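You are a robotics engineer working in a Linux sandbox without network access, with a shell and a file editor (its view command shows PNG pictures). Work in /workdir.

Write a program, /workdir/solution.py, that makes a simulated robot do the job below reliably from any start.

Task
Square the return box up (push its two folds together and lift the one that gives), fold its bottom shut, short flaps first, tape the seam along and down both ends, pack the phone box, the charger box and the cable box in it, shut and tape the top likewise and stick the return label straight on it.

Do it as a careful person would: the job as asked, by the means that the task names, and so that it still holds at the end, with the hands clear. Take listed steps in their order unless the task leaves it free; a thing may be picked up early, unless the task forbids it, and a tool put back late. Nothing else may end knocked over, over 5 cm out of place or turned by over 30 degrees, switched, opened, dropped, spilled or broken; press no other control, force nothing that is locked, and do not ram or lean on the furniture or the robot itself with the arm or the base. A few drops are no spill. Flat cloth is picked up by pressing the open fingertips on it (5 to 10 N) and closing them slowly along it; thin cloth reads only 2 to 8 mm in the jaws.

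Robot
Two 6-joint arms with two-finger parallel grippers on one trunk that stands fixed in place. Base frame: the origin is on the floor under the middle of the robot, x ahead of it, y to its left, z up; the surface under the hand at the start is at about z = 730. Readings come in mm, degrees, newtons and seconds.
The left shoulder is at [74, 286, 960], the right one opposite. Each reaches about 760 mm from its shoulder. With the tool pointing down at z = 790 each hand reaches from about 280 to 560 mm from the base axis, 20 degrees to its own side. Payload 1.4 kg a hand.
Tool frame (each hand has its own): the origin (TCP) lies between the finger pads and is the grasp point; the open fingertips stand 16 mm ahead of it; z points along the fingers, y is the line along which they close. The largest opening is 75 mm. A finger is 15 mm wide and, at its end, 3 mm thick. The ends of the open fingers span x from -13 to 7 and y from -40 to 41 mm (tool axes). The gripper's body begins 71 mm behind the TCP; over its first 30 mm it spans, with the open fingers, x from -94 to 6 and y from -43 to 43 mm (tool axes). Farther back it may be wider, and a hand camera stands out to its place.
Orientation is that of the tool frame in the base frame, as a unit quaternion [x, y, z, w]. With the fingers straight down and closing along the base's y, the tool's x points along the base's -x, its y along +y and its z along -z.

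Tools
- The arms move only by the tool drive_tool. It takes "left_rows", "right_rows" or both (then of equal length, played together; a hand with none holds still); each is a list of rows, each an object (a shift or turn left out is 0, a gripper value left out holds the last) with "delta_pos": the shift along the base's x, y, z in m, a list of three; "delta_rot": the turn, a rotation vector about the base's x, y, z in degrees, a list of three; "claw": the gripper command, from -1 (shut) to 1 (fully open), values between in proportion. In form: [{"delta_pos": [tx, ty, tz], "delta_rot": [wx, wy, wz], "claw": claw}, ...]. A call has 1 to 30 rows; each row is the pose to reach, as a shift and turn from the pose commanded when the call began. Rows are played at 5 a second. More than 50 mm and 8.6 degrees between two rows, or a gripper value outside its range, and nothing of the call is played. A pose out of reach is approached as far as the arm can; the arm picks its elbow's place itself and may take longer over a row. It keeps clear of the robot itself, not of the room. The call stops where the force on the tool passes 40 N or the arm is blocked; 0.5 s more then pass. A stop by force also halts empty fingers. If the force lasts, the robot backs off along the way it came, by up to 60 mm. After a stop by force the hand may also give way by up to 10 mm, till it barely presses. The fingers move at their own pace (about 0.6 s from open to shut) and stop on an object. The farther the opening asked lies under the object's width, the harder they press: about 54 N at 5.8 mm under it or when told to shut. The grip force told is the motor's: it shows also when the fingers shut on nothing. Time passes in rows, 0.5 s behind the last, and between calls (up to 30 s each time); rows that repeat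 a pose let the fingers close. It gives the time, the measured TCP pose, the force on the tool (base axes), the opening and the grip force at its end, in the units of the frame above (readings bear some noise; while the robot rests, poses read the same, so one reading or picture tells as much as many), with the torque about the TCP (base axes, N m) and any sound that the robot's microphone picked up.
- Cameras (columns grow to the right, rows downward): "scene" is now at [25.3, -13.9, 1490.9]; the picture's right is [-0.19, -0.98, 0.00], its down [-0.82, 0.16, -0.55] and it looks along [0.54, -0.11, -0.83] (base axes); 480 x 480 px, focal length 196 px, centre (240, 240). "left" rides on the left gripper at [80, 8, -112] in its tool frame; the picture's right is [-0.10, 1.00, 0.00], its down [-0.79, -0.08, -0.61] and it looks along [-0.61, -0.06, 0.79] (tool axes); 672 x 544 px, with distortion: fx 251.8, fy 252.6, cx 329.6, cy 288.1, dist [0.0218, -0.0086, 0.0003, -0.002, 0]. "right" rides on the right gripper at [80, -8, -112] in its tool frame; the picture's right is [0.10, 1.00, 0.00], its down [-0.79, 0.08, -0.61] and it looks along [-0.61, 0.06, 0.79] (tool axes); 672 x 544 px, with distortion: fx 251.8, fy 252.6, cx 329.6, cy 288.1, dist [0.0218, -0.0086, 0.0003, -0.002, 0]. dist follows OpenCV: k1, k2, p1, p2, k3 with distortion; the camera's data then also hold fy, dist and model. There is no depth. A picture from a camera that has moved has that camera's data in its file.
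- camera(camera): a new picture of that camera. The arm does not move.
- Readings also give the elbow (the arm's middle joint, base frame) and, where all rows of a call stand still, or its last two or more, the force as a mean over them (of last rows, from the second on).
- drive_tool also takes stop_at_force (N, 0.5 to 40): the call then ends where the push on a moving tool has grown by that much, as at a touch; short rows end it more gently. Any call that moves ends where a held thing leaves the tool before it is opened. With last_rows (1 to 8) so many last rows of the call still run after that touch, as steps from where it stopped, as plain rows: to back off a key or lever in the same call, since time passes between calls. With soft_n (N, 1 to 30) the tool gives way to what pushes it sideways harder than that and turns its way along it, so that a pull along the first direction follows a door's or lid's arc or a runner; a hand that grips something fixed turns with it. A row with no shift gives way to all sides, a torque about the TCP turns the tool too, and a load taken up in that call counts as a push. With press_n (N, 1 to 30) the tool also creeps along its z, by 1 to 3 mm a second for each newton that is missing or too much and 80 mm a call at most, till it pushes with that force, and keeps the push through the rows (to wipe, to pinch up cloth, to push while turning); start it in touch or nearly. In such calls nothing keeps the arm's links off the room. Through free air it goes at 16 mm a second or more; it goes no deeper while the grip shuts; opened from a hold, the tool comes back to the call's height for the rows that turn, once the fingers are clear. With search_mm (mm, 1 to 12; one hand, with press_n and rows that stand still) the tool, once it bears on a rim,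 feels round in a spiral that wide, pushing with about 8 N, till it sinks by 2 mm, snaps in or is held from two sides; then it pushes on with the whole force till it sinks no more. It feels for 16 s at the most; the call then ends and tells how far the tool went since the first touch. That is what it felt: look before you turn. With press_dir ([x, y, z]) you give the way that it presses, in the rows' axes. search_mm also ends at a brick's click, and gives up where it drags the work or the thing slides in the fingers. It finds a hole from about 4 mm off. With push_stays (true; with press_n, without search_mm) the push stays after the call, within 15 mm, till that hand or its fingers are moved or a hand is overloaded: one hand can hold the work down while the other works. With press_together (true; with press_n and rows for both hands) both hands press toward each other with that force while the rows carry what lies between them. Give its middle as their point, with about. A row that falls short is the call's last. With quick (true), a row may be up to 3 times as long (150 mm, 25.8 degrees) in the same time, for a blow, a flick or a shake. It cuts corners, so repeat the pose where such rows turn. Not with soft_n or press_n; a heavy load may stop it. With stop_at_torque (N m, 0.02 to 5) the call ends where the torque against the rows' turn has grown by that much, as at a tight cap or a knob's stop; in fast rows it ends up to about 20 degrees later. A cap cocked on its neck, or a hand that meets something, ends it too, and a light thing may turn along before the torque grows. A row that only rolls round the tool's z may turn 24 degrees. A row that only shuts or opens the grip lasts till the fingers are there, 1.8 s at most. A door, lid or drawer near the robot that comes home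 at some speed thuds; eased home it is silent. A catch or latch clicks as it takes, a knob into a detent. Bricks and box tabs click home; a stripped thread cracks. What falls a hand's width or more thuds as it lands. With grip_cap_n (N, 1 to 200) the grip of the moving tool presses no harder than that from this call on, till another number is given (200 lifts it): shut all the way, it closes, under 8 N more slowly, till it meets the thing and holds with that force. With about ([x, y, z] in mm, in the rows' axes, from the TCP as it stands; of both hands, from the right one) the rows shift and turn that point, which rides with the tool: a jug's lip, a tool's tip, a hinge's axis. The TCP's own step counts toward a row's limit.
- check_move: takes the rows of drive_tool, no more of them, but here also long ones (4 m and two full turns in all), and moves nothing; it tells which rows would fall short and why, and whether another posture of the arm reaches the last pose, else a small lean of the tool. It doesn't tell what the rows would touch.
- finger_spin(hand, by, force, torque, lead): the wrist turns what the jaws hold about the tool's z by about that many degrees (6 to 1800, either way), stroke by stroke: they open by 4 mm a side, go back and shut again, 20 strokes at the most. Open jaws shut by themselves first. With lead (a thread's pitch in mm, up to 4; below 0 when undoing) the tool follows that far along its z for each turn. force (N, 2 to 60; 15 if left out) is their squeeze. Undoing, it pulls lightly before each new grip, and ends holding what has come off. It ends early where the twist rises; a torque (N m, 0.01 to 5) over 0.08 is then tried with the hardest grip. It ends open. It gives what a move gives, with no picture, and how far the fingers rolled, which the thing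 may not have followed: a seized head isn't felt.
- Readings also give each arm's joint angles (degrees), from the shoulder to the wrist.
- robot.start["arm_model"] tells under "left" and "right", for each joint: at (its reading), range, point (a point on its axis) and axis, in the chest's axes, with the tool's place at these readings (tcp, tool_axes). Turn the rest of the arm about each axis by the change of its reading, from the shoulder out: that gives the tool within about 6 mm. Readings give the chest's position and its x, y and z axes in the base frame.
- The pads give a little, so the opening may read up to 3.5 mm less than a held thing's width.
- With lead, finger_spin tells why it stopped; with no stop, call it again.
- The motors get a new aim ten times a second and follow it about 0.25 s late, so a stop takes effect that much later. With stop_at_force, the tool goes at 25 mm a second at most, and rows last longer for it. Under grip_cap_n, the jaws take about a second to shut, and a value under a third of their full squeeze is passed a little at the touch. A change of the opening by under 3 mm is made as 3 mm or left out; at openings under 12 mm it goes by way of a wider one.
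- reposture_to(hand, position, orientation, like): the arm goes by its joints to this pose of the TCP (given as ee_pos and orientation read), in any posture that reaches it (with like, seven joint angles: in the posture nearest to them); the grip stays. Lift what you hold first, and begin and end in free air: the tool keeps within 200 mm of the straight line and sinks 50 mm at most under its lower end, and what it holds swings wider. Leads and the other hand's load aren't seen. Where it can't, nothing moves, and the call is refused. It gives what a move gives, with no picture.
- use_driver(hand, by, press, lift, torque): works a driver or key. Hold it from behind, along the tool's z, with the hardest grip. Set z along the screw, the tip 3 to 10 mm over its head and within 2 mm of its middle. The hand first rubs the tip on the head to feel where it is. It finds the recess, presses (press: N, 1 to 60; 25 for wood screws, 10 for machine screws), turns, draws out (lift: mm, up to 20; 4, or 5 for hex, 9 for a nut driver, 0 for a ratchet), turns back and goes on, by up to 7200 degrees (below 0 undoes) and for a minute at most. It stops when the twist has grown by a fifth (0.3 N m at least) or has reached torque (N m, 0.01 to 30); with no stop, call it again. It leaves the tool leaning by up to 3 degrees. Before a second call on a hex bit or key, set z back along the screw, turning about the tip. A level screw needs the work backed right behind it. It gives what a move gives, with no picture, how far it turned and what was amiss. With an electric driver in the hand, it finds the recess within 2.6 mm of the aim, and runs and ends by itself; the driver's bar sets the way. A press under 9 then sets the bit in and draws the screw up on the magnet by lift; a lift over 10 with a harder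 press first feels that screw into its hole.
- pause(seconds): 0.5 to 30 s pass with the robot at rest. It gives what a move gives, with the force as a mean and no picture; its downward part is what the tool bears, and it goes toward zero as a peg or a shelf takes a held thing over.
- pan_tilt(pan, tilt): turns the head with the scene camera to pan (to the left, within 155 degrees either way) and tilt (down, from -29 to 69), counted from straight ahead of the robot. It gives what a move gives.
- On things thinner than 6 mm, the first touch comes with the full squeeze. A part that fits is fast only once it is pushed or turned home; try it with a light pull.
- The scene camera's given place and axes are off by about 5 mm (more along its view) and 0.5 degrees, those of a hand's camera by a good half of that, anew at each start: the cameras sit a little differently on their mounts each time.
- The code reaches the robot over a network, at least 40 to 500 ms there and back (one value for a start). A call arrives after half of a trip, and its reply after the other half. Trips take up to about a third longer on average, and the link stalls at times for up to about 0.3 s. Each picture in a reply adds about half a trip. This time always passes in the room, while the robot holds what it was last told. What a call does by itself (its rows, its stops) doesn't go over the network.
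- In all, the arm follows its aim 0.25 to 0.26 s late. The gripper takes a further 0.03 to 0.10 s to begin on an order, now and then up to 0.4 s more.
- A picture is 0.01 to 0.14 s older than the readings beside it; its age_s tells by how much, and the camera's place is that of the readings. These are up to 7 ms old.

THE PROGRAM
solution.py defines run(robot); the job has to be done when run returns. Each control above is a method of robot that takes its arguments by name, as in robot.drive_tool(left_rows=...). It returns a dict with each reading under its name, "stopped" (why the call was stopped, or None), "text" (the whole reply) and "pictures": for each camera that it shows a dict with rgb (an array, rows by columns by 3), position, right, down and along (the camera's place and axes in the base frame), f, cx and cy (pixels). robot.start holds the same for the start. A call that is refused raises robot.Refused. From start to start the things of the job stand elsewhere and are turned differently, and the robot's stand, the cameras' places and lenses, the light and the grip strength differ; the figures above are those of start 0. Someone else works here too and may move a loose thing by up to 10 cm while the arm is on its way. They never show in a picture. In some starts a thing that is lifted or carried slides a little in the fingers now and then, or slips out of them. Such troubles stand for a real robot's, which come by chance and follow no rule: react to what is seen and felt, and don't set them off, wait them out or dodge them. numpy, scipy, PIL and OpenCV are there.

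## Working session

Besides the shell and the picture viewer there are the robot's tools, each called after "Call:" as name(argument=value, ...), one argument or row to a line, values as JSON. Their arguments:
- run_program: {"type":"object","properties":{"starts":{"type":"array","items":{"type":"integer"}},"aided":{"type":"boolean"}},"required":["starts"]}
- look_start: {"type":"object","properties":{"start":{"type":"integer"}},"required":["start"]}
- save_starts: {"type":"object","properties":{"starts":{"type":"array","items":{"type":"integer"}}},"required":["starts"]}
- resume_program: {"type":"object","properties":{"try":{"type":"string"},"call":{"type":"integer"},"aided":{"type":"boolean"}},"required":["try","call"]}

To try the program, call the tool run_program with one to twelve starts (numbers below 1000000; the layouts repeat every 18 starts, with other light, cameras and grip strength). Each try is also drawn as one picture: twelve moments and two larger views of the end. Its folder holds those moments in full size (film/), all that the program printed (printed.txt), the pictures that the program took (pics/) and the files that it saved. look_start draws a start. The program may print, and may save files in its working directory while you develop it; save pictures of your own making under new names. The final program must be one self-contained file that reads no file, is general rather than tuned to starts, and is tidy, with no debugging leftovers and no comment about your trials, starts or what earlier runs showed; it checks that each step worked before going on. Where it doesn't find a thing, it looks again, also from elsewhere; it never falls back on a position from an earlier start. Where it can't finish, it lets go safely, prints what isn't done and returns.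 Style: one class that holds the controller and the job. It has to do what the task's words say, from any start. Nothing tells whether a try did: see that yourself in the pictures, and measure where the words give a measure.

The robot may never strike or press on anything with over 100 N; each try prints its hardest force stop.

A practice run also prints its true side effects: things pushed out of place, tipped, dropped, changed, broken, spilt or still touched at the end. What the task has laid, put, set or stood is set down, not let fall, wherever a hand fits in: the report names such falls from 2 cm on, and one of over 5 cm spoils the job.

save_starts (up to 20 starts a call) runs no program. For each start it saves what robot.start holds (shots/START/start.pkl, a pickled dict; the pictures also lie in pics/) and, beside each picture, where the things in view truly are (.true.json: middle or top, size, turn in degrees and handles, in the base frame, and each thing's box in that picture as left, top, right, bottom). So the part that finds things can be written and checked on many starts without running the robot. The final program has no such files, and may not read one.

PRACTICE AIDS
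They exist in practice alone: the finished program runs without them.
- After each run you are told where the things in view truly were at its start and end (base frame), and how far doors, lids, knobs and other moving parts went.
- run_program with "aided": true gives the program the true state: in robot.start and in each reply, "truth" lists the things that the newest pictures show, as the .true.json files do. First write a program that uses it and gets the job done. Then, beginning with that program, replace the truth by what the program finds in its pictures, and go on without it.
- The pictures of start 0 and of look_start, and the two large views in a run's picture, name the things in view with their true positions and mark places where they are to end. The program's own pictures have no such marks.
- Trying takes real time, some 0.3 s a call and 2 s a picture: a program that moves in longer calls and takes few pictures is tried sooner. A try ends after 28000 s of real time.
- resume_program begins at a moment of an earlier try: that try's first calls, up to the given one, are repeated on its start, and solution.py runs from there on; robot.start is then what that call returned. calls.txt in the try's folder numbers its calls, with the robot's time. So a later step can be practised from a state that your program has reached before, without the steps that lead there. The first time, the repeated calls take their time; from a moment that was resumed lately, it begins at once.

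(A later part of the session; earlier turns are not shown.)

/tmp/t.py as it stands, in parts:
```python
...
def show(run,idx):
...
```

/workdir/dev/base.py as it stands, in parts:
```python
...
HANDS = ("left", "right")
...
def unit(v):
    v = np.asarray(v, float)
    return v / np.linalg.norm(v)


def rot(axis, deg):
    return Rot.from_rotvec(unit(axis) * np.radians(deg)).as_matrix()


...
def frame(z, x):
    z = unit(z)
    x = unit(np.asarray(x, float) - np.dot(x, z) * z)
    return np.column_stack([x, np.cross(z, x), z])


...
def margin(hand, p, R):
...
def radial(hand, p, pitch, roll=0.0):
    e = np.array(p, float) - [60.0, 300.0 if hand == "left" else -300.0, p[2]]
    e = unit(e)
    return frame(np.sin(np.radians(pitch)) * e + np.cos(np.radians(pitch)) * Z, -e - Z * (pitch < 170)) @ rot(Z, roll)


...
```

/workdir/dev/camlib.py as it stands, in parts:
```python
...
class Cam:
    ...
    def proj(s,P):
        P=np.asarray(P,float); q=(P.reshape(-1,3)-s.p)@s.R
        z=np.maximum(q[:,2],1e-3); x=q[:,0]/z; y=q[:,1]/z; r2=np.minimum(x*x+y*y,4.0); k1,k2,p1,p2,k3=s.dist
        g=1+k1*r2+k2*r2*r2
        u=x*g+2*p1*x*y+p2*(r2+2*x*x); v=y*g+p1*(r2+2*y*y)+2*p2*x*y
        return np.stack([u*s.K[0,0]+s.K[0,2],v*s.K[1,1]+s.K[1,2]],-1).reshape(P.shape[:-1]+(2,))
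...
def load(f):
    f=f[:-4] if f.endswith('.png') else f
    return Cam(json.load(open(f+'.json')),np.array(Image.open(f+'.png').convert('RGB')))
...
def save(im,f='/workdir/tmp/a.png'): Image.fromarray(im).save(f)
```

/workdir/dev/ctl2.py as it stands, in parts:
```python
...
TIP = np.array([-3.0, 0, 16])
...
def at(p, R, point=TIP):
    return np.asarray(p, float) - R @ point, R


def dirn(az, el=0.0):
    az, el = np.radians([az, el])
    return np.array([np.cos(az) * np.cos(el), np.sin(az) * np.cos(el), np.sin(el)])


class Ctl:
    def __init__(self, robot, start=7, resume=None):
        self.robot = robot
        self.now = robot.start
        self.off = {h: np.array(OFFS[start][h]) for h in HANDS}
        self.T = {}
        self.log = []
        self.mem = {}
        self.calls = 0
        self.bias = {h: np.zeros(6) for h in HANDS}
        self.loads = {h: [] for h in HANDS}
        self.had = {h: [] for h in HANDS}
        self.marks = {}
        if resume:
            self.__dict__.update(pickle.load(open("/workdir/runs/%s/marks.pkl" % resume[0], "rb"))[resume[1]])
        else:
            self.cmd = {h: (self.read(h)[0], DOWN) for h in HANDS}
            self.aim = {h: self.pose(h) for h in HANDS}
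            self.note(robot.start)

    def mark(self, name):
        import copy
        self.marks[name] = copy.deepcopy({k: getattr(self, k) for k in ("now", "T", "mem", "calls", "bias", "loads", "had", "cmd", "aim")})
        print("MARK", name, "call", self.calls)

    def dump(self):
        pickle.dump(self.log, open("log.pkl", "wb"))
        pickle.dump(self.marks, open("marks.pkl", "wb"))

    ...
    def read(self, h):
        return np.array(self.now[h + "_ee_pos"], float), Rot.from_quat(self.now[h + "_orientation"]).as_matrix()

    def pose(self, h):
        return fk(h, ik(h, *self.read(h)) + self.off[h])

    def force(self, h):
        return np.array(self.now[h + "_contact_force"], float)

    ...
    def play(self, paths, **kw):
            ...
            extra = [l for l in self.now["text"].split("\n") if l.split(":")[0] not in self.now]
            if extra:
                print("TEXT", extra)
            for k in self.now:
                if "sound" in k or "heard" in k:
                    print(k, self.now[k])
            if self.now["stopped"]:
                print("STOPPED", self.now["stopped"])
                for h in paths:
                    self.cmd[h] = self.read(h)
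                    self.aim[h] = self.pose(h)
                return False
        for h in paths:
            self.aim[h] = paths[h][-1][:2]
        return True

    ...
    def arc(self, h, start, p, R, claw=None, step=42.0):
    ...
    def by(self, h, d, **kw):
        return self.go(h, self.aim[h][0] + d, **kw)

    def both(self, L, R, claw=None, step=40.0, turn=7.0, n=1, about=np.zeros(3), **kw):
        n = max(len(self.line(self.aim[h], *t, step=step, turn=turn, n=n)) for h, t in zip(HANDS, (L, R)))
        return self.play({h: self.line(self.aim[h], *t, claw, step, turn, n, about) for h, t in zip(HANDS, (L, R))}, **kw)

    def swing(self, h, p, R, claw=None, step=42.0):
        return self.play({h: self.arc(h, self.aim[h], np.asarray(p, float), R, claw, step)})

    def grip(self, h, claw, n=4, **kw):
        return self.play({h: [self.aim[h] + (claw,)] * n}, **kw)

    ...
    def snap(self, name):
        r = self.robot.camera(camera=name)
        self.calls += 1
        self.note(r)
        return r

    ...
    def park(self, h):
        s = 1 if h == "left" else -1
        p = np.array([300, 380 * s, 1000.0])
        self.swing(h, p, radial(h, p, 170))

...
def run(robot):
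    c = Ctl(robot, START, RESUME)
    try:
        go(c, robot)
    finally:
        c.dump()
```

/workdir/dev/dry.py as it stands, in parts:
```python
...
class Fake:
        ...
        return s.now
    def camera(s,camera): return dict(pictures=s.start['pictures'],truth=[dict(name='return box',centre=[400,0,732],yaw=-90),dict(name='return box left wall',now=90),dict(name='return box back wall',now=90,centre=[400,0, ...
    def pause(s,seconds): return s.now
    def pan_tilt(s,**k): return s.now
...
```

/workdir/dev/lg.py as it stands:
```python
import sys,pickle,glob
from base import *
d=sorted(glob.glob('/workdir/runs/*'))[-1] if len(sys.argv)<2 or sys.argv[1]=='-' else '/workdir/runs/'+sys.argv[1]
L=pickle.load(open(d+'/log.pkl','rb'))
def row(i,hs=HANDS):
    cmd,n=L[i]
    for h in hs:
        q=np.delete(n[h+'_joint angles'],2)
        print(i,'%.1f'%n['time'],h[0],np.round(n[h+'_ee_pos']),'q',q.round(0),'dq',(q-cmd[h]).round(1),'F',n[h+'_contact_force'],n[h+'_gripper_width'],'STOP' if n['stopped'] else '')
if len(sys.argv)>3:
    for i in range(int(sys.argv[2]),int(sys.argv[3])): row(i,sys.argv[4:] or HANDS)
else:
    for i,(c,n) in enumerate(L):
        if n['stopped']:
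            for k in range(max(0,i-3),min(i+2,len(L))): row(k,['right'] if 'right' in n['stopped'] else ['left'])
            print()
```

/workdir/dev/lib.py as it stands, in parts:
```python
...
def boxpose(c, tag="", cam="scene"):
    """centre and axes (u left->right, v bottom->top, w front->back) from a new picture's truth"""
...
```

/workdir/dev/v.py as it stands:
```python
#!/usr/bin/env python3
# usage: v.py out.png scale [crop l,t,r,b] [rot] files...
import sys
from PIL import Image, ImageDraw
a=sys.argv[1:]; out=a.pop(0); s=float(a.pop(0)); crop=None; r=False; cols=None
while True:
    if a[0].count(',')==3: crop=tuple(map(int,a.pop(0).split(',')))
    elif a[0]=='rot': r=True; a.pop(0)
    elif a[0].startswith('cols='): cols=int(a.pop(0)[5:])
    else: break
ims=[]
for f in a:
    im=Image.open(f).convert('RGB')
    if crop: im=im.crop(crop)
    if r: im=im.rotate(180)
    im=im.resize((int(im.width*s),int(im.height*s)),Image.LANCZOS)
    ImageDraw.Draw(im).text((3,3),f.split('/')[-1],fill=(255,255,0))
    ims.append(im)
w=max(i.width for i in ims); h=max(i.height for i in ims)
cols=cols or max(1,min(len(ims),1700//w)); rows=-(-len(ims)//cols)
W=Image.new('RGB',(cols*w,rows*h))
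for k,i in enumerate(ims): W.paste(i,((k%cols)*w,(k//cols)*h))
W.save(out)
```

Call:
resume_program(
  try="022_start7",
  call=81,
  aided=true,
)

```text
start 7: the program ran to its end; ended at 140 s after 16 calls; force stops 0; side effects: none; picture: runs/023_start7/film.png
truly, at the start (base frame, mm): return box middle [505.0, -211.0, 732.0], turned -106.0 degrees; phone box middle [645.0, 193.0, 745.0], turned 156.0 degrees; return box inside top [467.0, -199.0, 803.0], turned -106.0 degrees; charger box middle [359.0, 53.0, 747.0], turned -37.0 degrees; cable box middle [525.0, 16.0, 743.0], turned -146.0 degrees; return label middle [647.0, 22.0, 805.0], turned -92.0 degrees; return box front bottom flap middle [427.0, -188.0, 732.0], turned to 0.0 degrees (shut 90.0, open 0.0); return box left bottom flap middle [438.0, -165.0, 738.0], turned to 0.0 degrees (shut 90.0, open 0.0); return box back bottom flap middle [388.0, -322.0, 741.0], turned to 0.0 degrees (shut 90.0, open 0.0); return box left wall middle [512.0, -187.0, 738.0], turned to 2.0 degrees (shut 90.0, open 0.0); return box back wall middle [466.0, -345.0, 741.0], turned to 178.0 degrees (shut 90.0, open 0.0); return box left top flap middle [587.0, -209.0, 738.0], turned to 0.0 degrees (shut 90.0, open 0.0); return box front top flap middle [583.0, -234.0, 732.0], turned to 0.0 degrees (shut 90.0, open 0.0); return box back top flap middle [544.0, -368.0, 741.0], turned to 0.0 degrees (shut 90.0, open 0.0); label feeder middle [673.0, 21.0, 767.0], turned -92.0 degrees
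truly, at the end (base frame, mm): return box middle [421.0, 28.0, 732.0], turned -93.0 degrees; phone box middle [645.0, 193.0, 745.0], turned 156.0 degrees; charger box middle [302.0, 298.0, 747.0], turned 0.0 degrees; cable box middle [503.0, 304.0, 743.0], turned 89.0 degrees; return label middle [647.0, 22.0, 805.0], turned -92.0 degrees; return box left bottom flap middle [348.0, 122.0, 804.0], turned to 0.0 degrees (shut 90.0, open 0.0); return box left wall middle [425.0, 118.0, 804.0], turned to 84.4 degrees (shut 90.0, open 0.0); return box back bottom flap middle [339.0, 18.0, 874.0], turned to 1.4 degrees (shut 90.0, open 0.0); return box left top flap middle [502.0, 114.0, 804.0], turned to 0.0 degrees (shut 90.0, open 0.0); return box right bottom flap middle [338.0, -72.0, 803.0], turned to 0.0 degrees (shut 90.0, open 0.0); return box back wall middle [420.0, 15.0, 875.0], turned to 95.6 degrees (shut 90.0, open 0.0); return box right wall middle [416.0, -75.0, 803.0], turned to 84.4 degrees (shut 90.0, open 0.0); red tape gun middle [504.0, -579.0, 759.0], turned -5.0 degrees; return box right top flap middle [493.0, -79.0, 803.0], turned to -0.0 degrees (shut 90.0, open 0.0); return box back top flap middle [501.0, 11.0, 875.0], turned to 0.0 degrees (shut 90.0, open 0.0); return box front bottom flap middle [340.0, 32.0, 732.0], turned to 0.1 degrees (shut 90.0, open 0.0)
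truly, parts that move: return box front bottom flap turns from 90 (shut) to 0 (open) degrees: 0 at the start, 0 to 0.1 on the way, 0.1 at the end; return box left bottom flap turns from 90 (shut) to 0 (open) degrees: 0 at the start, 0 to 0 on the way, 0 at the end; return box back bottom flap turns from 90 (shut) to 0 (open) degrees: 0 at the start, 0 to 1.5 on the way, 1.4 at the end; return box left wall turns from 90 (shut) to 0 (open) degrees: 2 at the start, 2 to 85.2 on the way, 84.4 at the end; return box back wall turns from 90 (shut) to 0 (open) degrees: 178 at the start, 94.8 to 178 on the way, 95.6 at the end; return box left top flap turns from 90 (shut) to 0 (open) degrees: 0 at the start, 0 to 0 on the way, 0 at the end; return box front top flap turns from 90 (shut) to 0 (open) degrees: 0 at the start, 0 to 0.1 on the way, 0.1 at the end; return box back top flap turns from 90 (shut) to 0 (open) degrees: 0 at the start, 0 to 0 on the way, 0 at the end
{'stopped': None, 'text': 'every row is in reach', 'every row is in reach': ''}
20 780 right hand would fall short: row 2 (row 2: the arm would meet the robot's body; short by 132.0 mm and 0.0 degrees; no clear posture reaches the last pose from here)
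20 830 right hand would fall short: row 2 (row 2: the arm would meet the robot's body; short by 147.0 mm and 0.0 degrees; no clear posture reaches the last pose from here; it does with the tool turned by [0.
20 900 every row is in reach
35 780 right hand would fall short: row 2 (row 2: the arm would meet the robot's body; short by 151.0 mm and 0.0 degrees; no clear posture reaches the last pose from here)
35 830 right hand would fall short: row 2 (row 2: the arm would meet the robot's body; short by 149.0 mm and 0.0 degrees; no clear posture reaches the last pose from here; it does with the tool turned by [-6
35 900 every row is in reach
48 780 right hand would fall short: row 2 (row 2: the arm would meet the robot's body; short by 150.0 mm and 0.0 degrees; no clear posture reaches the last pose from here)
48 830 every row is in reach
48 900 every row is in reach
65 780 right hand would fall short: row 2 (row 2: the arm would meet the robot's body; short by 21.0 mm and 0.0 degrees; no clear posture reaches the last pose from here; it does with the tool turned by [0.0
65 830 every row is in reach
65 900 every row is in reach
90 780 every row is in reach
90 830 every row is in reach
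90 900 every row is in reach
```

```bash
cd /workdir/dev; python3 - <<'E'
from base import *
for v0 in (30,45):
 for tt in (35,45):
  for psi in (-20,-40,-60,-80, 70,90):
    row=[]
    for to in ((380,0),(380,-80),(400,-160),(440,-80)):
        m=np.array([400,-30,804.]);u=rot(Z,v0)@-Y;K=np.column_stack([u,np.cross(Z,u),Z])
        t=np.radians(tt);Rb=frame([0,np.cos(t),-np.sin(t)],[0,0,-1]);pb=np.array([97,-97,8.0])
        mm=[]
        for a in (0,15,30,45,60,75,90):
            s=a/90;Ka=rot(Z,(psi-v0)*s)@rot(-u,a)@K;ma=m+(np.r_[to,0]-m)*s;ma[2]=731+116*np.sin(np.radians(a))+74*np.cos(np.radians(a))
            mm.append(margin('right',ma+Ka@pb,Ka@Rb))
        mm.append(margin('right',ma+Ka@(pb-45*Rb[:,2]),Ka@Rb))
        row.append('%4.0f %4.0f %4.0f'%(mm[0],min(mm[:-1]),mm[-1]))
    print(v0,tt,psi,' | '.join(row))
E
```

```text
30 35 -20   14  -16  -99 |   14  -14  -30 |   14  -20  -99 |   14  -99  -99
30 35 -40   14    4   -6 |   14    2  -10 |   14   -5  -17 |   14   -8  -23
30 35 -60   14   14   15 |   14   12    7 |   14    8   -2 |   14    7    1
30 35 -80   14    4    9 |   14   14   24 |   14   14   13 |   14   14   22
30 35 70   14  -99  -99 |   14  -99  -99 |   14  -99  -99 |   14  -99  -99
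30 35 90   14  -99  -99 |   14  -99  -99 |   14  -99  -99 |   14  -99  -99
30 45 -20   23  -27  -99 |   23  -24  -99 |   23  -31  -99 |   23  -99  -99
30 45 -40   23   -3  -13 |   23   -5  -16 |   23  -13  -26 |   23  -17  -36
30 45 -60   23    9   14 |   23    8    3 |   23    3   -7 |   23    2   -4
30 45 -80   23    4   13 |   23   15   26 |   23   13   11 |   23   11   23
30 45 70   23  -99  -99 |   23  -99  -99 |   23  -99  -99 |   23  -99  -99
30 45 90   23  -99  -99 |   23  -99  -99 |   23  -99  -99 |   23  -99  -99
45 35 -20   25  -16  -99 |   25  -14  -30 |   25  -20  -99 |   25  -99  -99
45 35 -40   25    2   -6 |   25    2  -10 |   25   -5  -17 |   25   -8  -23
45 35 -60   25   12   15 |   25   11    7 |   25    7   -2 |   25    6    1
45 35 -80   25    4    9 |   25   16   24 |   25   15   13 |   25   14   22
45 35 70   25  -99  -99 |   25  -99  -99 |   25  -99  -99 |   25  -99  -99
45 35 90   25  -99  -99 |   25  -99  -99 |   25  -99  -99 |   25  -99  -99
45 45 -20   33  -27  -99 |   33  -24  -99 |   33  -31  -99 |   33  -99  -99
45 45 -40   33   -5  -13 |   33   -5  -16 |   33  -13  -26 |   33  -17  -36
45 45 -60   33    7   14 |   33    7    3 |   33    1   -7 |   33    0   -4
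45 45 -80   33    4   13 |   33   13   26 |   33   11   11 |   33    9   23
45 45 70   33  -99  -99 |   33  -99  -99 |   33  -99  -99 |   33  -99  -99
45 45 90   33  -99  -99 |   33  -99  -99 |   33  -99  -99 |   33  -99  -99
```

```bash
cd /workdir/dev; cat >> lib.py <<'E'

def level(m, K):
    u = unit(K[:, 0] * [1, 1, 0])
    return np.r_[m[:2], 804.0], np.column_stack([u, np.cross(Z, u), Z])

def slide(c, m, u, m2, u2, z, F=1.5, half=75):
    P = lambda m, u, dz: [at(np.r_[m[:2], z + dz] + s * half * u, radial(h, m + s * half * u, 168)) for h, s in zip(HANDS, (-1, 1))]
    a, b = P(m, u, 50)
    c.play({"left": c.arc("left", c.aim["left"], *a, -1), "right": c.arc("right", c.aim["right"], *b, -1)})
    c.both(*P(m, u, 4), step=15)
    c.loads = {h: [(TIP, F * Z)] for h in HANDS}
    c.both(*P(m, u, 3), n=4); c.show("press")
    rows = [P(m + (m2 - m) * k / 12, unit(u + (u2 - u) * k / 12), 3) for k in range(1, 13)]
    c.play({h: [r[i] + (None,) for r in rows] for i, h in enumerate(HANDS)}); c.show("slid")
    c.loads = {h: [] for h in HANDS}
    c.both(*P(m2, u2, 60))

def standup(c, m, K, to, yaw, t=42, deg=90):
    u = K[:, 0]
    t = np.radians(t)
    Rb = frame([0, np.cos(t), -np.sin(t)], [0, 0, -1])
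    pb = np.array([97, -97, 8.0])
    p, R = m + K @ pb, K @ Rb
    c.swing("right", p - 50 * R[:, 2] + 40 * Z, R, 0.2)
    c.go("right", p - 40 * R[:, 2])
    c.go("right", p, step=15); c.show("in", ["right"], np.zeros(3))
    c.grip("right", -1, 6, grip_cap_n=30); c.show("grip", ["right"], np.zeros(3))
    boxpose(c, "held")
    for a in np.linspace(0, deg, 7)[1:]:
        s = a / deg
        Ka = rot(Z, yaw * s) @ rot(-u, a) @ K
        ma = m + (np.r_[to, 0] - m) * s
        ma[2] = 731 + 116 * np.sin(np.radians(a)) + 74 * np.cos(np.radians(a))
        c.loads["right"] = [(np.zeros(3), -0.7 * Z)]
        c.go("right", ma + Ka @ pb, Ka @ Rb, step=20, turn=5)
        boxpose(c, "a%d" % a)
    c.loads["right"] = []
    c.grip("right", 0)
    c.by("right", -45 * c.aim["right"][1][:, 2] + 10 * Z)
    c.park("right")
E
cat > e15.py <<'E'

START, RESUME = 7, ("022_start7", "standing")

def go(c, robot):
    m, K = level(*boxpose(c, "start"))
    slide(c, m, K[:, 0], np.array([410, -20, 804.0]), dirn(-58), 877)
    c.park("left"); c.park("right")
    m, K = level(*boxpose(c, "turned"))
    c.mark("turned")
    standup(c, m, K, (380, -80), -165 - np.degrees(np.arctan2(K[1, 0], K[0, 0])))
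    boxpose(c, "free")
    c.mark("standing")
E
./mk e15.py
```

```text
calls 3 line 322, in run
    go(c, robot)
    ~~^^^^^^^^^^
  File "/workdir/solution.py", line 480, in go
    slide(c, m, K[:, 0], np.array([410, -20, 804.0]), dirn(-58), 877)
    ~~~~~^^^^^^^^^^^^^^^^^^^^^^^^^^^^^^^^^^^^^^^^^^^^^^^^^^^^^^^^^^^^
  File "/workdir/solution.py", line 446, in slide
    c.both(*P(m, u, 3), n=4); c.show("press")
                              ~~~~~~^^^^^^^^^
  File "/workdir/solution.py", line 285, in show
    p, R = self.pose(h)
           ~~~~~~~~~^^^
  File "/workdir/solution.py", line 175, in pose
    return fk(h, ik(h, *self.read(h)) + self.off[h])
                 ~~~~~~~~~~~~~~~~~~~~~^~~~~~~~~~~~~
TypeError: unsupported operand type(s) for +: 'NoneType' and 'float'
```

Call:
resume_program(
  try="022_start7",
  call=81,
  aided=true,
)

```text
start 7: the program ran to its end; ended at 178 s after 30 calls; force stops 0; side effects: none; picture: runs/024_start7/film.png
truly, at the start (base frame, mm): return box middle [505.0, -211.0, 732.0], turned -106.0 degrees; phone box middle [645.0, 193.0, 745.0], turned 156.0 degrees; return box inside top [467.0, -199.0, 803.0], turned -106.0 degrees; charger box middle [359.0, 53.0, 747.0], turned -37.0 degrees; cable box middle [525.0, 16.0, 743.0], turned -146.0 degrees; return label middle [647.0, 22.0, 805.0], turned -92.0 degrees; return box front bottom flap middle [427.0, -188.0, 732.0], turned to 0.0 degrees (shut 90.0, open 0.0); return box left bottom flap middle [438.0, -165.0, 738.0], turned to 0.0 degrees (shut 90.0, open 0.0); return box back bottom flap middle [388.0, -322.0, 741.0], turned to 0.0 degrees (shut 90.0, open 0.0); return box left wall middle [512.0, -187.0, 738.0], turned to 2.0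 degrees (shut 90.0, open 0.0); return box back wall middle [466.0, -345.0, 741.0], turned to 178.0 degrees (shut 90.0, open 0.0); return box left top flap middle [587.0, -209.0, 738.0], turned to 0.0 degrees (shut 90.0, open 0.0); return box front top flap middle [583.0, -234.0, 732.0], turned to 0.0 degrees (shut 90.0, open 0.0); return box back top flap middle [544.0, -368.0, 741.0], turned to 0.0 degrees (shut 90.0, open 0.0); label feeder middle [673.0, 21.0, 767.0], turned -92.0 degrees
truly, at the end (base frame, mm): return box middle [421.0, 28.0, 732.0], turned -93.0 degrees; phone box middle [645.0, 193.0, 745.0], turned 156.0 degrees; charger box middle [302.0, 298.0, 747.0], turned 0.0 degrees; cable box middle [503.0, 304.0, 743.0], turned 89.0 degrees; return label middle [647.0, 22.0, 805.0], turned -92.0 degrees; return box left bottom flap middle [348.0, 118.0, 803.0], turned to 0.0 degrees (shut 90.0, open 0.0); return box left wall middle [425.0, 114.0, 803.0], turned to 81.2 degrees (shut 90.0, open 0.0); return box right bottom flap middle [338.0, -76.0, 802.0], turned to 0.0 degrees (shut 90.0, open 0.0); return box left top flap middle [502.0, 110.0, 803.0], turned to 0.0 degrees (shut 90.0, open 0.0); return box right wall middle [416.0, -79.0, 803.0], turned to 81.2 degrees (shut 90.0, open 0.0); return box back bottom flap middle [338.0, 11.0, 873.0], turned to 1.4 degrees (shut 90.0, open 0.0); return box back wall middle [420.0, 7.0, 874.0], turned to 98.8 degrees (shut 90.0, open 0.0); return box right top flap middle [493.0, -83.0, 802.0], turned to -0.0 degrees (shut 90.0, open 0.0)
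truly, parts that move: return box front bottom flap turns from 90 (shut) to 0 (open) degrees: 0 at the start, 0 to 0.1 on the way, 0.1 at the end; return box left bottom flap turns from 90 (shut) to 0 (open) degrees: 0 at the start, 0 to 0 on the way, 0 at the end; return box back bottom flap turns from 90 (shut) to 0 (open) degrees: 0 at the start, 0 to 1.4 on the way, 1.4 at the end; return box left wall turns from 90 (shut) to 0 (open) degrees: 2 at the start, 2 to 84.4 on the way, 81.2 at the end; return box back wall turns from 90 (shut) to 0 (open) degrees: 178 at the start, 95.6 to 178 on the way, 98.8 at the end; return box left top flap turns from 90 (shut) to 0 (open) degrees: 0 at the start, 0 to 0 on the way, 0 at the end; return box front top flap turns from 90 (shut) to 0 (open) degrees: 0 at the start, 0 to 0.1 on the way, 0.1 at the end; return box back top flap turns from 90 (shut) to 0 (open) degrees: 0 at the start, 0 to 0 on the way, 0 at the end
start #82 [420.  21. 803.] u az -93 el -2 v [ 1.   -0.05 -0.  ] walls 84 96 84 bot lrfb 0 0 0 1 top 0 0 ? 0
press l [423.  96. 884.] err [-1. -0.  4.] F [-0.3  0.4  3. ] w 0.0
press r [388. -53. 908.] err [-29.   1.  28.] F [-3.2 -1.1 13.3] w 0.0
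slid l [422.  86. 883.] err [52. 43.  3.] F [1.5 2.6 1.1] w 0.0
slid r [394. -62. 906.] err [-56.  21.  26.] F [-3.1  0.6 11.6] w 0.0
turned #90 [420.  17. 803.] u az -92 el -2 v [ 1.   -0.04  0.  ] walls 81 99 81 bot lrfb 0 0 ? 1 top 0 0 ? ?
MARK turned call 90
in r [252. -55. 861.] err [-67.  21.  49.] F [-69.2 -18.8  87.7] w 45.0
grip r [252. -55. 858.] err [-67.  21.  46.] F [-68.1 -18.4  86.7] w 0.0
held #95 [420.  18. 803.] u az -93 el -3 v [ 1.   -0.05 -0.  ] walls 81 99 81 bot lrfb 0 0 0 1 top 0 0 0 0
a15 #97 [420.  18. 803.] u az -93 el -3 v [ 1.   -0.05 -0.  ] walls 81 99 81 bot lrfb 0 0 0 1 top 0 0 0 0
a30 #99 [420.  18. 803.] u az -93 el -3 v [ 1.   -0.05 -0.  ] walls 81 99 81 bot lrfb 0 0 0 1 top 0 0 0 0
a45 #101 [420.  18. 803.] u az -93 el -3 v [ 1.   -0.05 -0.  ] walls 81 99 81 bot lrfb 0 0 0 1 top 0 0 0 0
a60 #103 [420.  18. 803.] u az -93 el -3 v [ 1.   -0.05 -0.  ] walls 81 99 81 bot lrfb 0 0 0 1 top 0 0 0 0
a75 #105 [420.  18. 803.] u az -93 el -3 v [ 1.   -0.05 -0.  ] walls 81 99 81 bot lrfb 0 0 0 1 top 0 0 0 0
a90 #107 [420.  18. 803.] u az -93 el -3 v [ 1.   -0.05 -0.  ] walls 81 99 81 bot lrfb 0 0 0 1 top 0 0 0 0
free #111 [420.  17. 803.] u az -92 el -2 v [ 1.   -0.04  0.  ] walls 81 99 81 bot lrfb 0 0 ? 1 top 0 0 ? ?
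MARK standing call 111
```

```bash
cd /workdir/dev; python3 - <<'E'
import re
s=open('ctl2.py').read()
s=s.replace('''        for h in paths:
            self.aim[h] = paths[h][-1][:2]
        return True
''','''        for h in paths:
            self.aim[h] = paths[h][-1][:2]
            if np.linalg.norm(self.read(h)[0] - self.cmd[h][0]) > 22 and np.linalg.norm(self.force(h)) < 4 and not self.loads[h]:
                raise RuntimeError("fell short %s at %s wanted %s" % (h, self.read(h)[0], self.cmd[h][0]))
        return True
''')
open('ctl2.py','w').write(s)
E
cat > e14.py <<'E'

START, RESUME = 7, ("022_start7", "standing")

def go(c, robot):
    out = []
    P = np.array([400, -150, 900.0])
    d = dirn(-85, -5)
    R = frame(d, -Z) @ rot(Y, 20)
    cam = P + 70 * Z - 300 * d
    c.swing("left", cam - R @ [80, 8, -112], R, 1)
    for x, w in (([-1, 0, 0], 1), ([0, -1, 0], 1), ([0, -1, 0], -1)):
        c.swing("right", *at(P, frame(-Z, x)), w)
        c.grip("right", w)
        out.append((c.snap("left")["pictures"]["left"], c.pose("right"), c.pose("left"), c.read("left"), c.now["right_gripper_width"]))
    pickle.dump(out, open("grip.pkl", "wb"))
E
./mk e14.py
```

```text
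calls 1 ~^^^
  File "/workdir/solution.py", line 324, in run
    go(c, robot)
    ~~^^^^^^^^^^
  File "/workdir/solution.py", line 486, in go
    c.swing("left", cam - R @ [80, 8, -112], R, 1)
    ~~~~~~~^^^^^^^^^^^^^^^^^^^^^^^^^^^^^^^^^^^^^^^
  File "/workdir/solution.py", line 280, in swing
    return self.play({h: self.arc(h, self.aim[h], np.asarray(p, float), R, claw, step)})
           ~~~~~~~~~^^^^^^^^^^^^^^^^^^^^^^^^^^^^^^^^^^^^^^^^^^^^^^^^^^^^^^^^^^^^^^^^^^^^
  File "/workdir/solution.py", line 242, in play
    raise RuntimeError("fell short %s at %s wanted %s" % (h, self.read(h)[0], self.cmd[h][0]))
RuntimeError: fell short left at [ 354.72   56.53 1014.31] wanted [ 374.84    8.87 1018.04]
```

```bash
cd /workdir/dev; python3 - <<'E'
s=open('ctl2.py').read()
s=s.replace('''"rb"))[resume[1]])
''','''"rb"))[resume[1]])
            if hasattr(robot, "fake"):
                robot.fake(self)
''')
open('ctl2.py','w').write(s)
s=open('dry.py').read()
s=s.replace("    def pause(","""    def fake(s,c):
        s.now=dict(c.now); s.T=list(c.T.values())
        for h in HANDS: s.now[h+'_ee_pos']=c.cmd[h][0]; s.now[h+'_orientation']=Rot.from_matrix(c.cmd[h][1]).as_quat()
    def check_move(s,**k): return dict(text='every row is in reach')
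    def pause(""").replace("else [])","else getattr(s,'T',[]))")
open('dry.py','w').write(s)
E
./mk e14.py
```

```text
calls 7 OK
```

Call:
resume_program(
  try="022_start7",
  call=81,
  aided=true,
)

```text
start 7: the program crashed; ended at 136 s after 0 calls; force stops 0; side effects: none; picture: runs/025_start7/film.png
truly, at the start (base frame, mm): return box middle [505.0, -211.0, 732.0], turned -106.0 degrees; phone box middle [645.0, 193.0, 745.0], turned 156.0 degrees; return box inside top [467.0, -199.0, 803.0], turned -106.0 degrees; charger box middle [359.0, 53.0, 747.0], turned -37.0 degrees; cable box middle [525.0, 16.0, 743.0], turned -146.0 degrees; return label middle [647.0, 22.0, 805.0], turned -92.0 degrees; return box front bottom flap middle [427.0, -188.0, 732.0], turned to 0.0 degrees (shut 90.0, open 0.0); return box left bottom flap middle [438.0, -165.0, 738.0], turned to 0.0 degrees (shut 90.0, open 0.0); return box back bottom flap middle [388.0, -322.0, 741.0], turned to 0.0 degrees (shut 90.0, open 0.0); return box left wall middle [512.0, -187.0, 738.0], turned to 2.0 degrees (shut 90.0, open 0.0); return box back wall middle [466.0, -345.0, 741.0], turned to 178.0 degrees (shut 90.0, open 0.0); return box left top flap middle [587.0, -209.0, 738.0], turned to 0.0 degrees (shut 90.0, open 0.0); return box front top flap middle [583.0, -234.0, 732.0], turned to 0.0 degrees (shut 90.0, open 0.0); return box back top flap middle [544.0, -368.0, 741.0], turned to 0.0 degrees (shut 90.0, open 0.0); label feeder middle [673.0, 21.0, 767.0], turned -92.0 degrees
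truly, at the end (base frame, mm): return box middle [421.0, 28.0, 732.0], turned -93.0 degrees; phone box middle [645.0, 193.0, 745.0], turned 156.0 degrees; charger box middle [302.0, 298.0, 747.0], turned 0.0 degrees; cable box middle [503.0, 304.0, 743.0], turned 89.0 degrees; return label middle [647.0, 22.0, 805.0], turned -92.0 degrees; return box left bottom flap middle [348.0, 122.0, 804.0], turned to 0.0 degrees (shut 90.0, open 0.0); return box left wall middle [425.0, 118.0, 804.0], turned to 84.4 degrees (shut 90.0, open 0.0); return box back bottom flap middle [339.0, 18.0, 874.0], turned to 1.4 degrees (shut 90.0, open 0.0); return box left top flap middle [502.0, 114.0, 804.0], turned to 0.0 degrees (shut 90.0, open 0.0); return box right bottom flap middle [338.0, -72.0, 803.0], turned to 0.0 degrees (shut 90.0, open 0.0); return box back wall middle [420.0, 15.0, 875.0], turned to 95.6 degrees (shut 90.0, open 0.0); return box right wall middle [416.0, -75.0, 803.0], turned to 84.4 degrees (shut 90.0, open 0.0); red tape gun middle [504.0, -579.0, 759.0], turned -5.0 degrees; return box right top flap middle [493.0, -79.0, 803.0], turned to -0.0 degrees (shut 90.0, open 0.0); return box back top flap middle [501.0, 11.0, 875.0], turned to 0.0 degrees (shut 90.0, open 0.0); return box front bottom flap middle [340.0, 32.0, 732.0], turned to 0.1 degrees (shut 90.0, open 0.0)
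truly, parts that move: return box front bottom flap turns from 90 (shut) to 0 (open) degrees: 0 at the start, 0 to 0.1 on the way, 0.1 at the end; return box left bottom flap turns from 90 (shut) to 0 (open) degrees: 0 at the start, 0 to 0 on the way, 0 at the end; return box back bottom flap turns from 90 (shut) to 0 (open) degrees: 0 at the start, 0 to 1.4 on the way, 1.4 at the end; return box left wall turns from 90 (shut) to 0 (open) degrees: 2 at the start, 2 to 84.4 on the way, 84.4 at the end; return box back wall turns from 90 (shut) to 0 (open) degrees: 178 at the start, 95.6 to 178 on the way, 95.6 at the end; return box left top flap turns from 90 (shut) to 0 (open) degrees: 0 at the start, 0 to 0 on the way, 0 at the end; return box front top flap turns from 90 (shut) to 0 (open) degrees: 0 at the start, 0 to 0 on the way, 0 at the end; return box back top flap turns from 90 (shut) to 0 (open) degrees: 0 at the start, 0 to 0 on the way, 0 at the end
Traceback (most recent call last):
  File "solution.py", line 324, in run
    c = Ctl(robot, START, RESUME)
  File "solution.py", line 146, in __init__
    robot.fake(self)
    ~~~~~~~~~~^^^^^^
TypeError: Robot.__getattr__.<locals>.call() takes 0 positional arguments but 1 was given
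```

```bash
cd /workdir/dev; sed -i 's/if hasattr(robot, "fake"):/if type(robot).__name__ == "Fake":/' ctl2.py; sed -i 's/^        c.dump()$/        c.dump()\n        robot.pan_tilt(pan=120, tilt=-25)/' ctl2.py; ./mk e14.py
```

```text
calls 7 OK
```

Call:
resume_program(
  try="022_start7",
  call=81,
  aided=true,
)

```text
start 7: the program crashed; ended at 145 s after 3 calls; force stops 0; side effects: none; picture: runs/026_start7/film.png
truly, at the start (base frame, mm): return box middle [505.0, -211.0, 732.0], turned -106.0 degrees; phone box middle [645.0, 193.0, 745.0], turned 156.0 degrees; return box inside top [467.0, -199.0, 803.0], turned -106.0 degrees; charger box middle [359.0, 53.0, 747.0], turned -37.0 degrees; cable box middle [525.0, 16.0, 743.0], turned -146.0 degrees; return label middle [647.0, 22.0, 805.0], turned -92.0 degrees; return box front bottom flap middle [427.0, -188.0, 732.0], turned to 0.0 degrees (shut 90.0, open 0.0); return box left bottom flap middle [438.0, -165.0, 738.0], turned to 0.0 degrees (shut 90.0, open 0.0); return box back bottom flap middle [388.0, -322.0, 741.0], turned to 0.0 degrees (shut 90.0, open 0.0); return box left wall middle [512.0, -187.0, 738.0], turned to 2.0 degrees (shut 90.0, open 0.0); return box back wall middle [466.0, -345.0, 741.0], turned to 178.0 degrees (shut 90.0, open 0.0); return box left top flap middle [587.0, -209.0, 738.0], turned to 0.0 degrees (shut 90.0, open 0.0); return box front top flap middle [583.0, -234.0, 732.0], turned to 0.0 degrees (shut 90.0, open 0.0); return box back top flap middle [544.0, -368.0, 741.0], turned to 0.0 degrees (shut 90.0, open 0.0); label feeder middle [673.0, 21.0, 767.0], turned -92.0 degrees
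truly, at the end (base frame, mm): return box middle [421.0, 28.0, 732.0], turned -93.0 degrees; phone box middle [645.0, 193.0, 745.0], turned 156.0 degrees; charger box middle [302.0, 298.0, 747.0], turned 0.0 degrees; cable box middle [503.0, 304.0, 743.0], turned 89.0 degrees; return label middle [647.0, 22.0, 805.0], turned -92.0 degrees; return box back bottom flap middle [339.0, 18.0, 874.0], turned to 1.4 degrees (shut 90.0, open 0.0); return box back wall middle [420.0, 15.0, 875.0], turned to 95.6 degrees (shut 90.0, open 0.0); return box right bottom flap middle [338.0, -72.0, 803.0], turned to 0.0 degrees (shut 90.0, open 0.0); return box right wall middle [416.0, -75.0, 803.0], turned to 84.4 degrees (shut 90.0, open 0.0); return box back top flap middle [501.0, 11.0, 875.0], turned to 0.0 degrees (shut 90.0, open 0.0); return box right top flap middle [493.0, -79.0, 803.0], turned to -0.0 degrees (shut 90.0, open 0.0); return box left bottom flap middle [348.0, 122.0, 804.0], turned to 0.0 degrees (shut 90.0, open 0.0); return box left wall middle [425.0, 118.0, 804.0], turned to 84.4 degrees (shut 90.0, open 0.0); return box left top flap middle [502.0, 114.0, 804.0], turned to 0.0 degrees (shut 90.0, open 0.0); return box front bottom flap middle [340.0, 32.0, 732.0], turned to 0.1 degrees (shut 90.0, open 0.0); return box front top flap middle [502.0, 24.0, 732.0], turned to 0.1 degrees (shut 90.0, open 0.0)
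truly, parts that move: return box front bottom flap turns from 90 (shut) to 0 (open) degrees: 0 at the start, 0 to 0.1 on the way, 0.1 at the end; return box left bottom flap turns from 90 (shut) to 0 (open) degrees: 0 at the start, 0 to 0 on the way, 0 at the end; return box back bottom flap turns from 90 (shut) to 0 (open) degrees: 0 at the start, 0 to 1.4 on the way, 1.4 at the end; return box left wall turns from 90 (shut) to 0 (open) degrees: 2 at the start, 2 to 84.4 on the way, 84.4 at the end; return box back wall turns from 90 (shut) to 0 (open) degrees: 178 at the start, 95.6 to 178 on the way, 95.6 at the end; return box left top flap turns from 90 (shut) to 0 (open) degrees: 0 at the start, 0 to 0 on the way, 0 at the end; return box front top flap turns from 90 (shut) to 0 (open) degrees: 0 at the start, 0 to 0.1 on the way, 0.1 at the end; return box back top flap turns from 90 (shut) to 0 (open) degrees: 0 at the start, 0 to 0 on the way, 0 at the end
Traceback (most recent call last):
  File "solution.py", line 326, in run
    go(c, robot)
    ~~^^^^^^^^^^
  File "solution.py", line 491, in go
    c.swing("right", *at(P, frame(-Z, x)), w)
    ~~~~~~~^^^^^^^^^^^^^^^^^^^^^^^^^^^^^^^^^^
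  File "solution.py", line 282, in swing
    return self.play({h: self.arc(h, self.aim[h], np.asarray(p, float), R, claw, step)})
           ~~~~~~~~~^^^^^^^^^^^^^^^^^^^^^^^^^^^^^^^^^^^^^^^^^^^^^^^^^^^^^^^^^^^^^^^^^^^^
  File "solution.py", line 244, in play
    raise RuntimeError("fell short %s at %s wanted %s" % (h, self.read(h)[0], self.cmd[h][0]))
RuntimeError: fell short right at [ 366.2 -147.5  943.3] wanted [ 397.16 -148.43  912.16]
```

```bash
cd /workdir; python3 dev/lg.py - 0 2; ls runs/026_start7/film; python3 dev/v.py tmp/a.png 2 100,120,400,340 runs/026_start7/film/0[789]* runs/026_start7/film/10*; python3 - <<'E'
import pickle
L=pickle.load(open('/workdir/runs/026_start7/log.pkl','rb'))
print(L[-1][1]['text'])
E
```

```text
0 139.6 l [ 377.   11. 1020.] q [ 28.   3. 112.  15.  42. -32.] dq [-0.1 -0.6  0.1 -0.2  1.1  1. ] F [-2.8, 0.6, 0.1] 75.0 
0 139.6 r [ 277. -376. 1027.] q [-19.  -8. 100.  78.  90.  -1.] dq [-1.2 -4.3 -3.1  7.6 -0.8 -1.2] F [-0.7, 0.0, -0.7] 38.1 
1 142.0 l [ 375.    9. 1020.] q [ 28.   3. 112.  15.  42. -32.] dq [ 0.1 -0.4  0.1 -0.2  1.   1. ] F [-0.1, 1.2, 0.0] 75.0 
1 142.0 r [ 366. -148.  943.] q [24. 24. 83. 72. 90. 23.] dq [ 1.6 -7.5  4.1  3.2 -0.5  1.5] F [-1.4, -0.2, -0.4] 75.0 
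00_135s.png
01_135s.png
02_136s.png
03_136s.png
04_136s.png
05_136s.png
06_145s.png
07_145s.png
08_145s.png
09_145s.png
10_145s.png
11_145s.png
time: 142.0
left_ee_pos: [375.4, 9.4, 1019.6]
left_orientation: [0.564, 0.627, -0.355, 0.404]
left_contact_force: [-0.1, 1.2, 0.0]
left_torque: [0.03, 0.08, 0.0]
left_gripper_width: 75.0
left_gripper_force: 0.1
left_joint angles: [28.0, 3.1, 0.0, 111.5, 14.6, 41.9, -31.9]
left_elbow: [90.0, 284.0, 1223.9]
right_ee_pos: [366.2, -147.5, 943.3]
right_orientation: [-0.003, 1.0, 0.002, 0.002]
right_contact_force: [-1.4, -0.2, -0.4]
right_torque: [-0.02, 0.02, 0.01]
right_gripper_width: 75.0
right_gripper_force: 0.1
right_joint angles: [23.5, 24.4, 0.0, 83.1, 72.2, 89.9, 23.2]
right_elbow: [178.1, -247.9, 1200.0]
right joints allow a turn about the tool's z of: [90.0, -150.0]
chest position: [0.0, -0.0, 960.0]
chest axes: [[1.0, 0.0, 0.0], [0.0, 1.0, 0.0], [0.0, 0.0, 1.0]]
head pan, tilt: [-0.2, 60.1]
```

View /workdir/tmp/a.png

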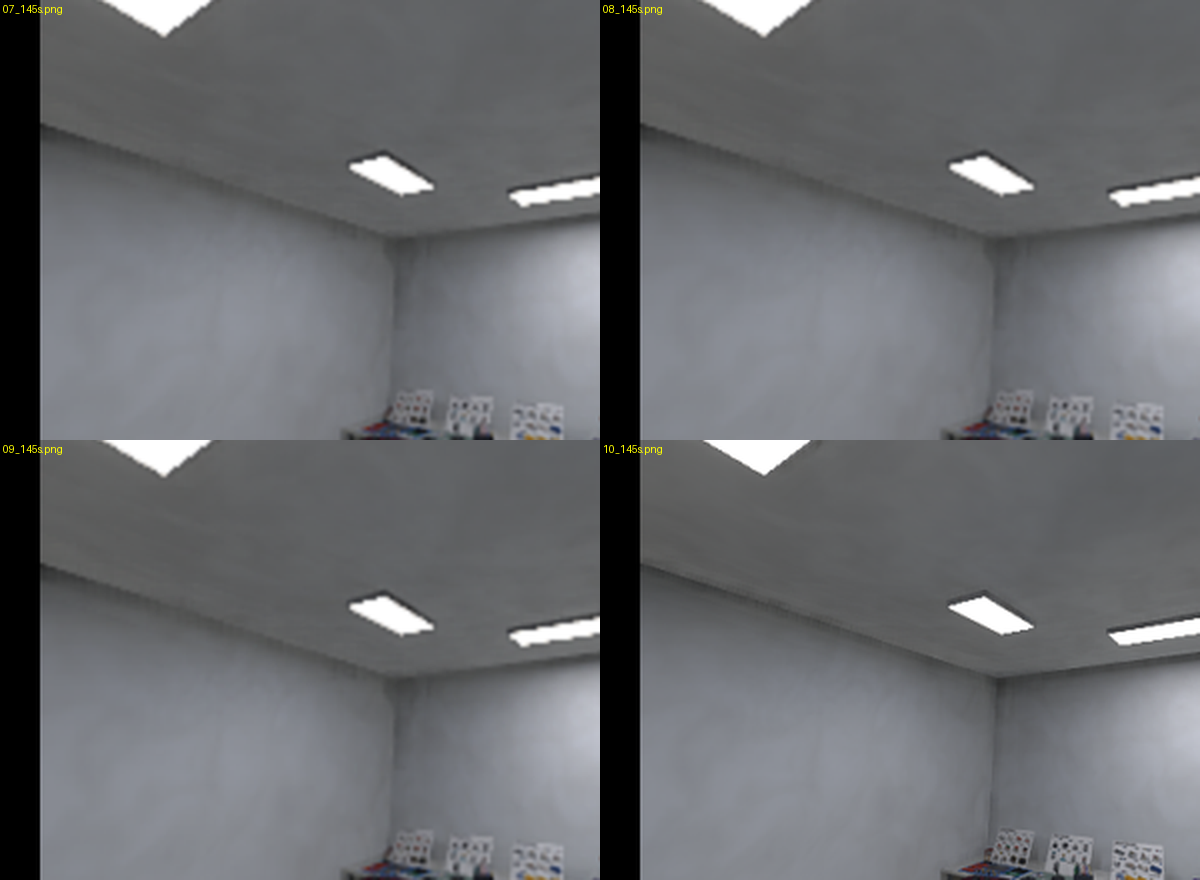

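```bash
cd /workdir/dev; sed -i '/robot.pan_tilt(pan=120/d' ctl2.py; cat > e15.py <<'E'

START, RESUME = 7, ("019_start7", "squared")

def go(c, robot):
    c.park("left"); c.park("right")
    out = []
    P = np.array([400, -180, 900.0])
    d = dirn(-85, -5)
    R = frame(d, -Z) @ rot(Y, 20)
    cam = P + 70 * Z - 300 * d
    c.swing("left", cam - R @ [80, 8, -112], R, 1)
    for x, w in (([-1, 0, 0], 1), ([0, -1, 0], 1), ([0, -1, 0], -1)):
        c.swing("right", *at(P, frame(-Z, x)), w)
        c.grip("right", w)
        out.append((c.snap("left")["pictures"]["left"], c.pose("right"), c.pose("left"), c.read("left"), c.now["right_gripper_width"]))
    pickle.dump(out, open("grip.pkl", "wb"))
    c.park("left"); c.park("right")
    m, K = level(*boxpose(c, "start"))
    slide(c, m, K[:, 0], np.array([410, -20, 804.0]), dirn(-58), 877)
    c.park("left"); c.park("right")
    m, K = level(*boxpose(c, "turned"))
    c.mark("turned")
    standup(c, m, K, (380, -80), -165 - np.degrees(np.arctan2(K[1, 0], K[0, 0])))
    boxpose(c, "free")
    c.mark("standing")
E
./mk e15.py
```

```text
calls 31 OK
```

Call:
resume_program(
  try="019_start7",
  call=56,
  aided=true,
)

```text
start 7: the program crashed; ended at 141 s after 20 calls; force stops 0; side effects: none; picture: runs/027_start7/film.png
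truly, at the start (base frame, mm): return box middle [505.0, -211.0, 732.0], turned -106.0 degrees; phone box middle [645.0, 193.0, 745.0], turned 156.0 degrees; return box inside top [467.0, -199.0, 803.0], turned -106.0 degrees; charger box middle [359.0, 53.0, 747.0], turned -37.0 degrees; cable box middle [525.0, 16.0, 743.0], turned -146.0 degrees; return label middle [647.0, 22.0, 805.0], turned -92.0 degrees; return box front bottom flap middle [427.0, -188.0, 732.0], turned to 0.0 degrees (shut 90.0, open 0.0); return box left bottom flap middle [438.0, -165.0, 738.0], turned to 0.0 degrees (shut 90.0, open 0.0); return box back bottom flap middle [388.0, -322.0, 741.0], turned to 0.0 degrees (shut 90.0, open 0.0); return box left wall middle [512.0, -187.0, 738.0], turned to 2.0 degrees (shut 90.0, open 0.0); return box back wall middle [466.0, -345.0, 741.0], turned to 178.0 degrees (shut 90.0, open 0.0); return box left top flap middle [587.0, -209.0, 738.0], turned to 0.0 degrees (shut 90.0, open 0.0); return box front top flap middle [583.0, -234.0, 732.0], turned to 0.0 degrees (shut 90.0, open 0.0); return box back top flap middle [544.0, -368.0, 741.0], turned to 0.0 degrees (shut 90.0, open 0.0); label feeder middle [673.0, 21.0, 767.0], turned -92.0 degrees
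truly, at the end (base frame, mm): return box middle [418.0, 27.0, 732.0], turned -93.0 degrees; phone box middle [645.0, 193.0, 745.0], turned 156.0 degrees; charger box middle [302.0, 298.0, 747.0], turned 0.0 degrees; cable box middle [503.0, 304.0, 743.0], turned 89.0 degrees; return label middle [647.0, 22.0, 805.0], turned -92.0 degrees; return box back wall middle [417.0, 16.0, 875.0], turned to 94.8 degrees (shut 90.0, open 0.0); return box back bottom flap middle [336.0, 21.0, 875.0], turned to 0.0 degrees (shut 90.0, open 0.0); return box back top flap middle [498.0, 11.0, 875.0], turned to 0.0 degrees (shut 90.0, open 0.0); return box right wall middle [411.0, -75.0, 803.0], turned to 85.2 degrees (shut 90.0, open 0.0); return box right bottom flap middle [334.0, -70.0, 803.0], turned to 0.0 degrees (shut 90.0, open 0.0); return box right top flap middle [489.0, -80.0, 803.0], turned to -0.0 degrees (shut 90.0, open 0.0); return box left bottom flap middle [346.0, 123.0, 804.0], turned to 0.0 degrees (shut 90.0, open 0.0); return box front bottom flap middle [336.0, 32.0, 732.0], turned to 0.1 degrees (shut 90.0, open 0.0); label feeder middle [673.0, 21.0, 767.0], turned -92.0 degrees; box leaflet middle [776.0, -274.0, 863.0], turned -89.0 degrees
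truly, parts that move: return box front bottom flap turns from 90 (shut) to 0 (open) degrees: 0 at the start, 0 to 0.1 on the way, 0.1 at the end; return box left bottom flap turns from 90 (shut) to 0 (open) degrees: 0 at the start, 0 to 0 on the way, 0 at the end; return box back bottom flap turns from 90 (shut) to 0 (open) degrees: 0 at the start, 0 to 0 on the way, 0 at the end; return box left wall turns from 90 (shut) to 0 (open) degrees: 2 at the start, 2 to 85.2 on the way, 85.2 at the end; return box back wall turns from 90 (shut) to 0 (open) degrees: 178 at the start, 94.8 to 178 on the way, 94.8 at the end; return box left top flap turns from 90 (shut) to 0 (open) degrees: 0 at the start, 0 to 0 on the way, 0 at the end; return box front top flap turns from 90 (shut) to 0 (open) degrees: 0 at the start, 0 to 0.1 on the way, 0.1 at the end; return box back top flap turns from 90 (shut) to 0 (open) degrees: 0 at the start, 0 to 0 on the way, 0 at the end
start #71 [417.  21. 804.] u az -94 el -2 v [ 1.   -0.06  0.  ] walls 85 95 85 bot lrfb 0 0 0 0 top ? 0 ? 0
press l [420.  97. 907.] err [-2.  2. 27.] F [-4.2  2.6 13.4] w 0.0
press r [411. -56. 902.] err [-2. -1. 22.] F [-3.1 -1.9 10.6] w 0.0
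slid l [420.  96. 907.] err [50. 53. 27.] F [-3.3  5.6 12.2] w 0.0
slid r [411. -57. 900.] err [-38.  26.  20.] F [-3.   0.3  9.3] w 0.0
Traceback (most recent call last):
  File "solution.py", line 326, in run
    go(c, robot)
    ~~^^^^^^^^^^
  File "solution.py", line 497, in go
    slide(c, m, K[:, 0], np.array([410, -20, 804.0]), dirn(-58), 877)
    ~~~~~^^^^^^^^^^^^^^^^^^^^^^^^^^^^^^^^^^^^^^^^^^^^^^^^^^^^^^^^^^^^
  File "solution.py", line 454, in slide
    c.both(*P(m2, u2, 60))
    ~~~~~~^^^^^^^^^^^^^^^^
  File "solution.py", line 279, in both
    return self.play({h: self.line(self.aim[h], *t, claw, step, turn, n, about) for h, t in zip(HANDS, (L, R))}, **kw)
           ~~~~~~~~~^^^^^^^^^^^^^^^^^^^^^^^^^^^^^^^^^^^^^^^^^^^^^^^^^^^^^^^^^^^^^^^^^^^^^^^^^^^^^^^^^^^^^^^^^^^^^^^^^^
  File "solution.py", line 244, in play
    raise RuntimeError("fell short %s at %s wanted %s" % (h, self.read(h)[0], self.cmd[h][0]))
RuntimeError: fell short right at [409.1 -58.  944.3] wanted [444.6  -84.3  948.26]
```

```bash
cd /workdir/dev; python3 - <<'E'
import pickle
from camlib import *
G=pickle.load(open('/workdir/runs/027_start7/grip.pkl','rb'))
ims=[]
for pic,(p,R),(pl,Rl),(pr,Rr),w in G:
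    cam=Cam(pic); D=Rl@Rr.T; cam.p=pl+D@(cam.p-pr); cam.R=D@cam.R
    # plane through the tool facing the camera
    a=0 if abs(R[1,0])<.5 else 1
    s=np.arange(-130,130,.5); z=np.arange(-260,40,.5)
    o=p if a==0 else p-0*R[:,0]
    P=o+s[None,:,None]*R[:,a]+z[:,None,None]*R[:,2]
    m=cam.proj(P).astype(np.float32)
    im=cv2.remap(cam.rgb,m[...,0],m[...,1],cv2.INTER_CUBIC)
    im=(255*(im/255.)**.5).astype(np.uint8)
    for v in range(-120,121,20):
        c=int((v+130)*2); im[::4,c]=(255,255,0); cv2.putText(im,str(v),(c-12,12),0,.35,(255,0,0),1)
    for v in range(-240,40,20):
        r=int((v+260)*2); im[r,::4]=(255,255,0); cv2.putText(im,str(v),(0,r),0,.35,(255,0,0),1)
    ims.append(im); print(a,R.T@(cam.p-p),w)
save(np.hstack(ims))
E
```

```text
0 [ 19.75 299.36 -79.3 ] 75.0
1 [-301.23   29.98  -83.36] 75.0
1 [-301.74   28.39  -83.17] 0.0
```

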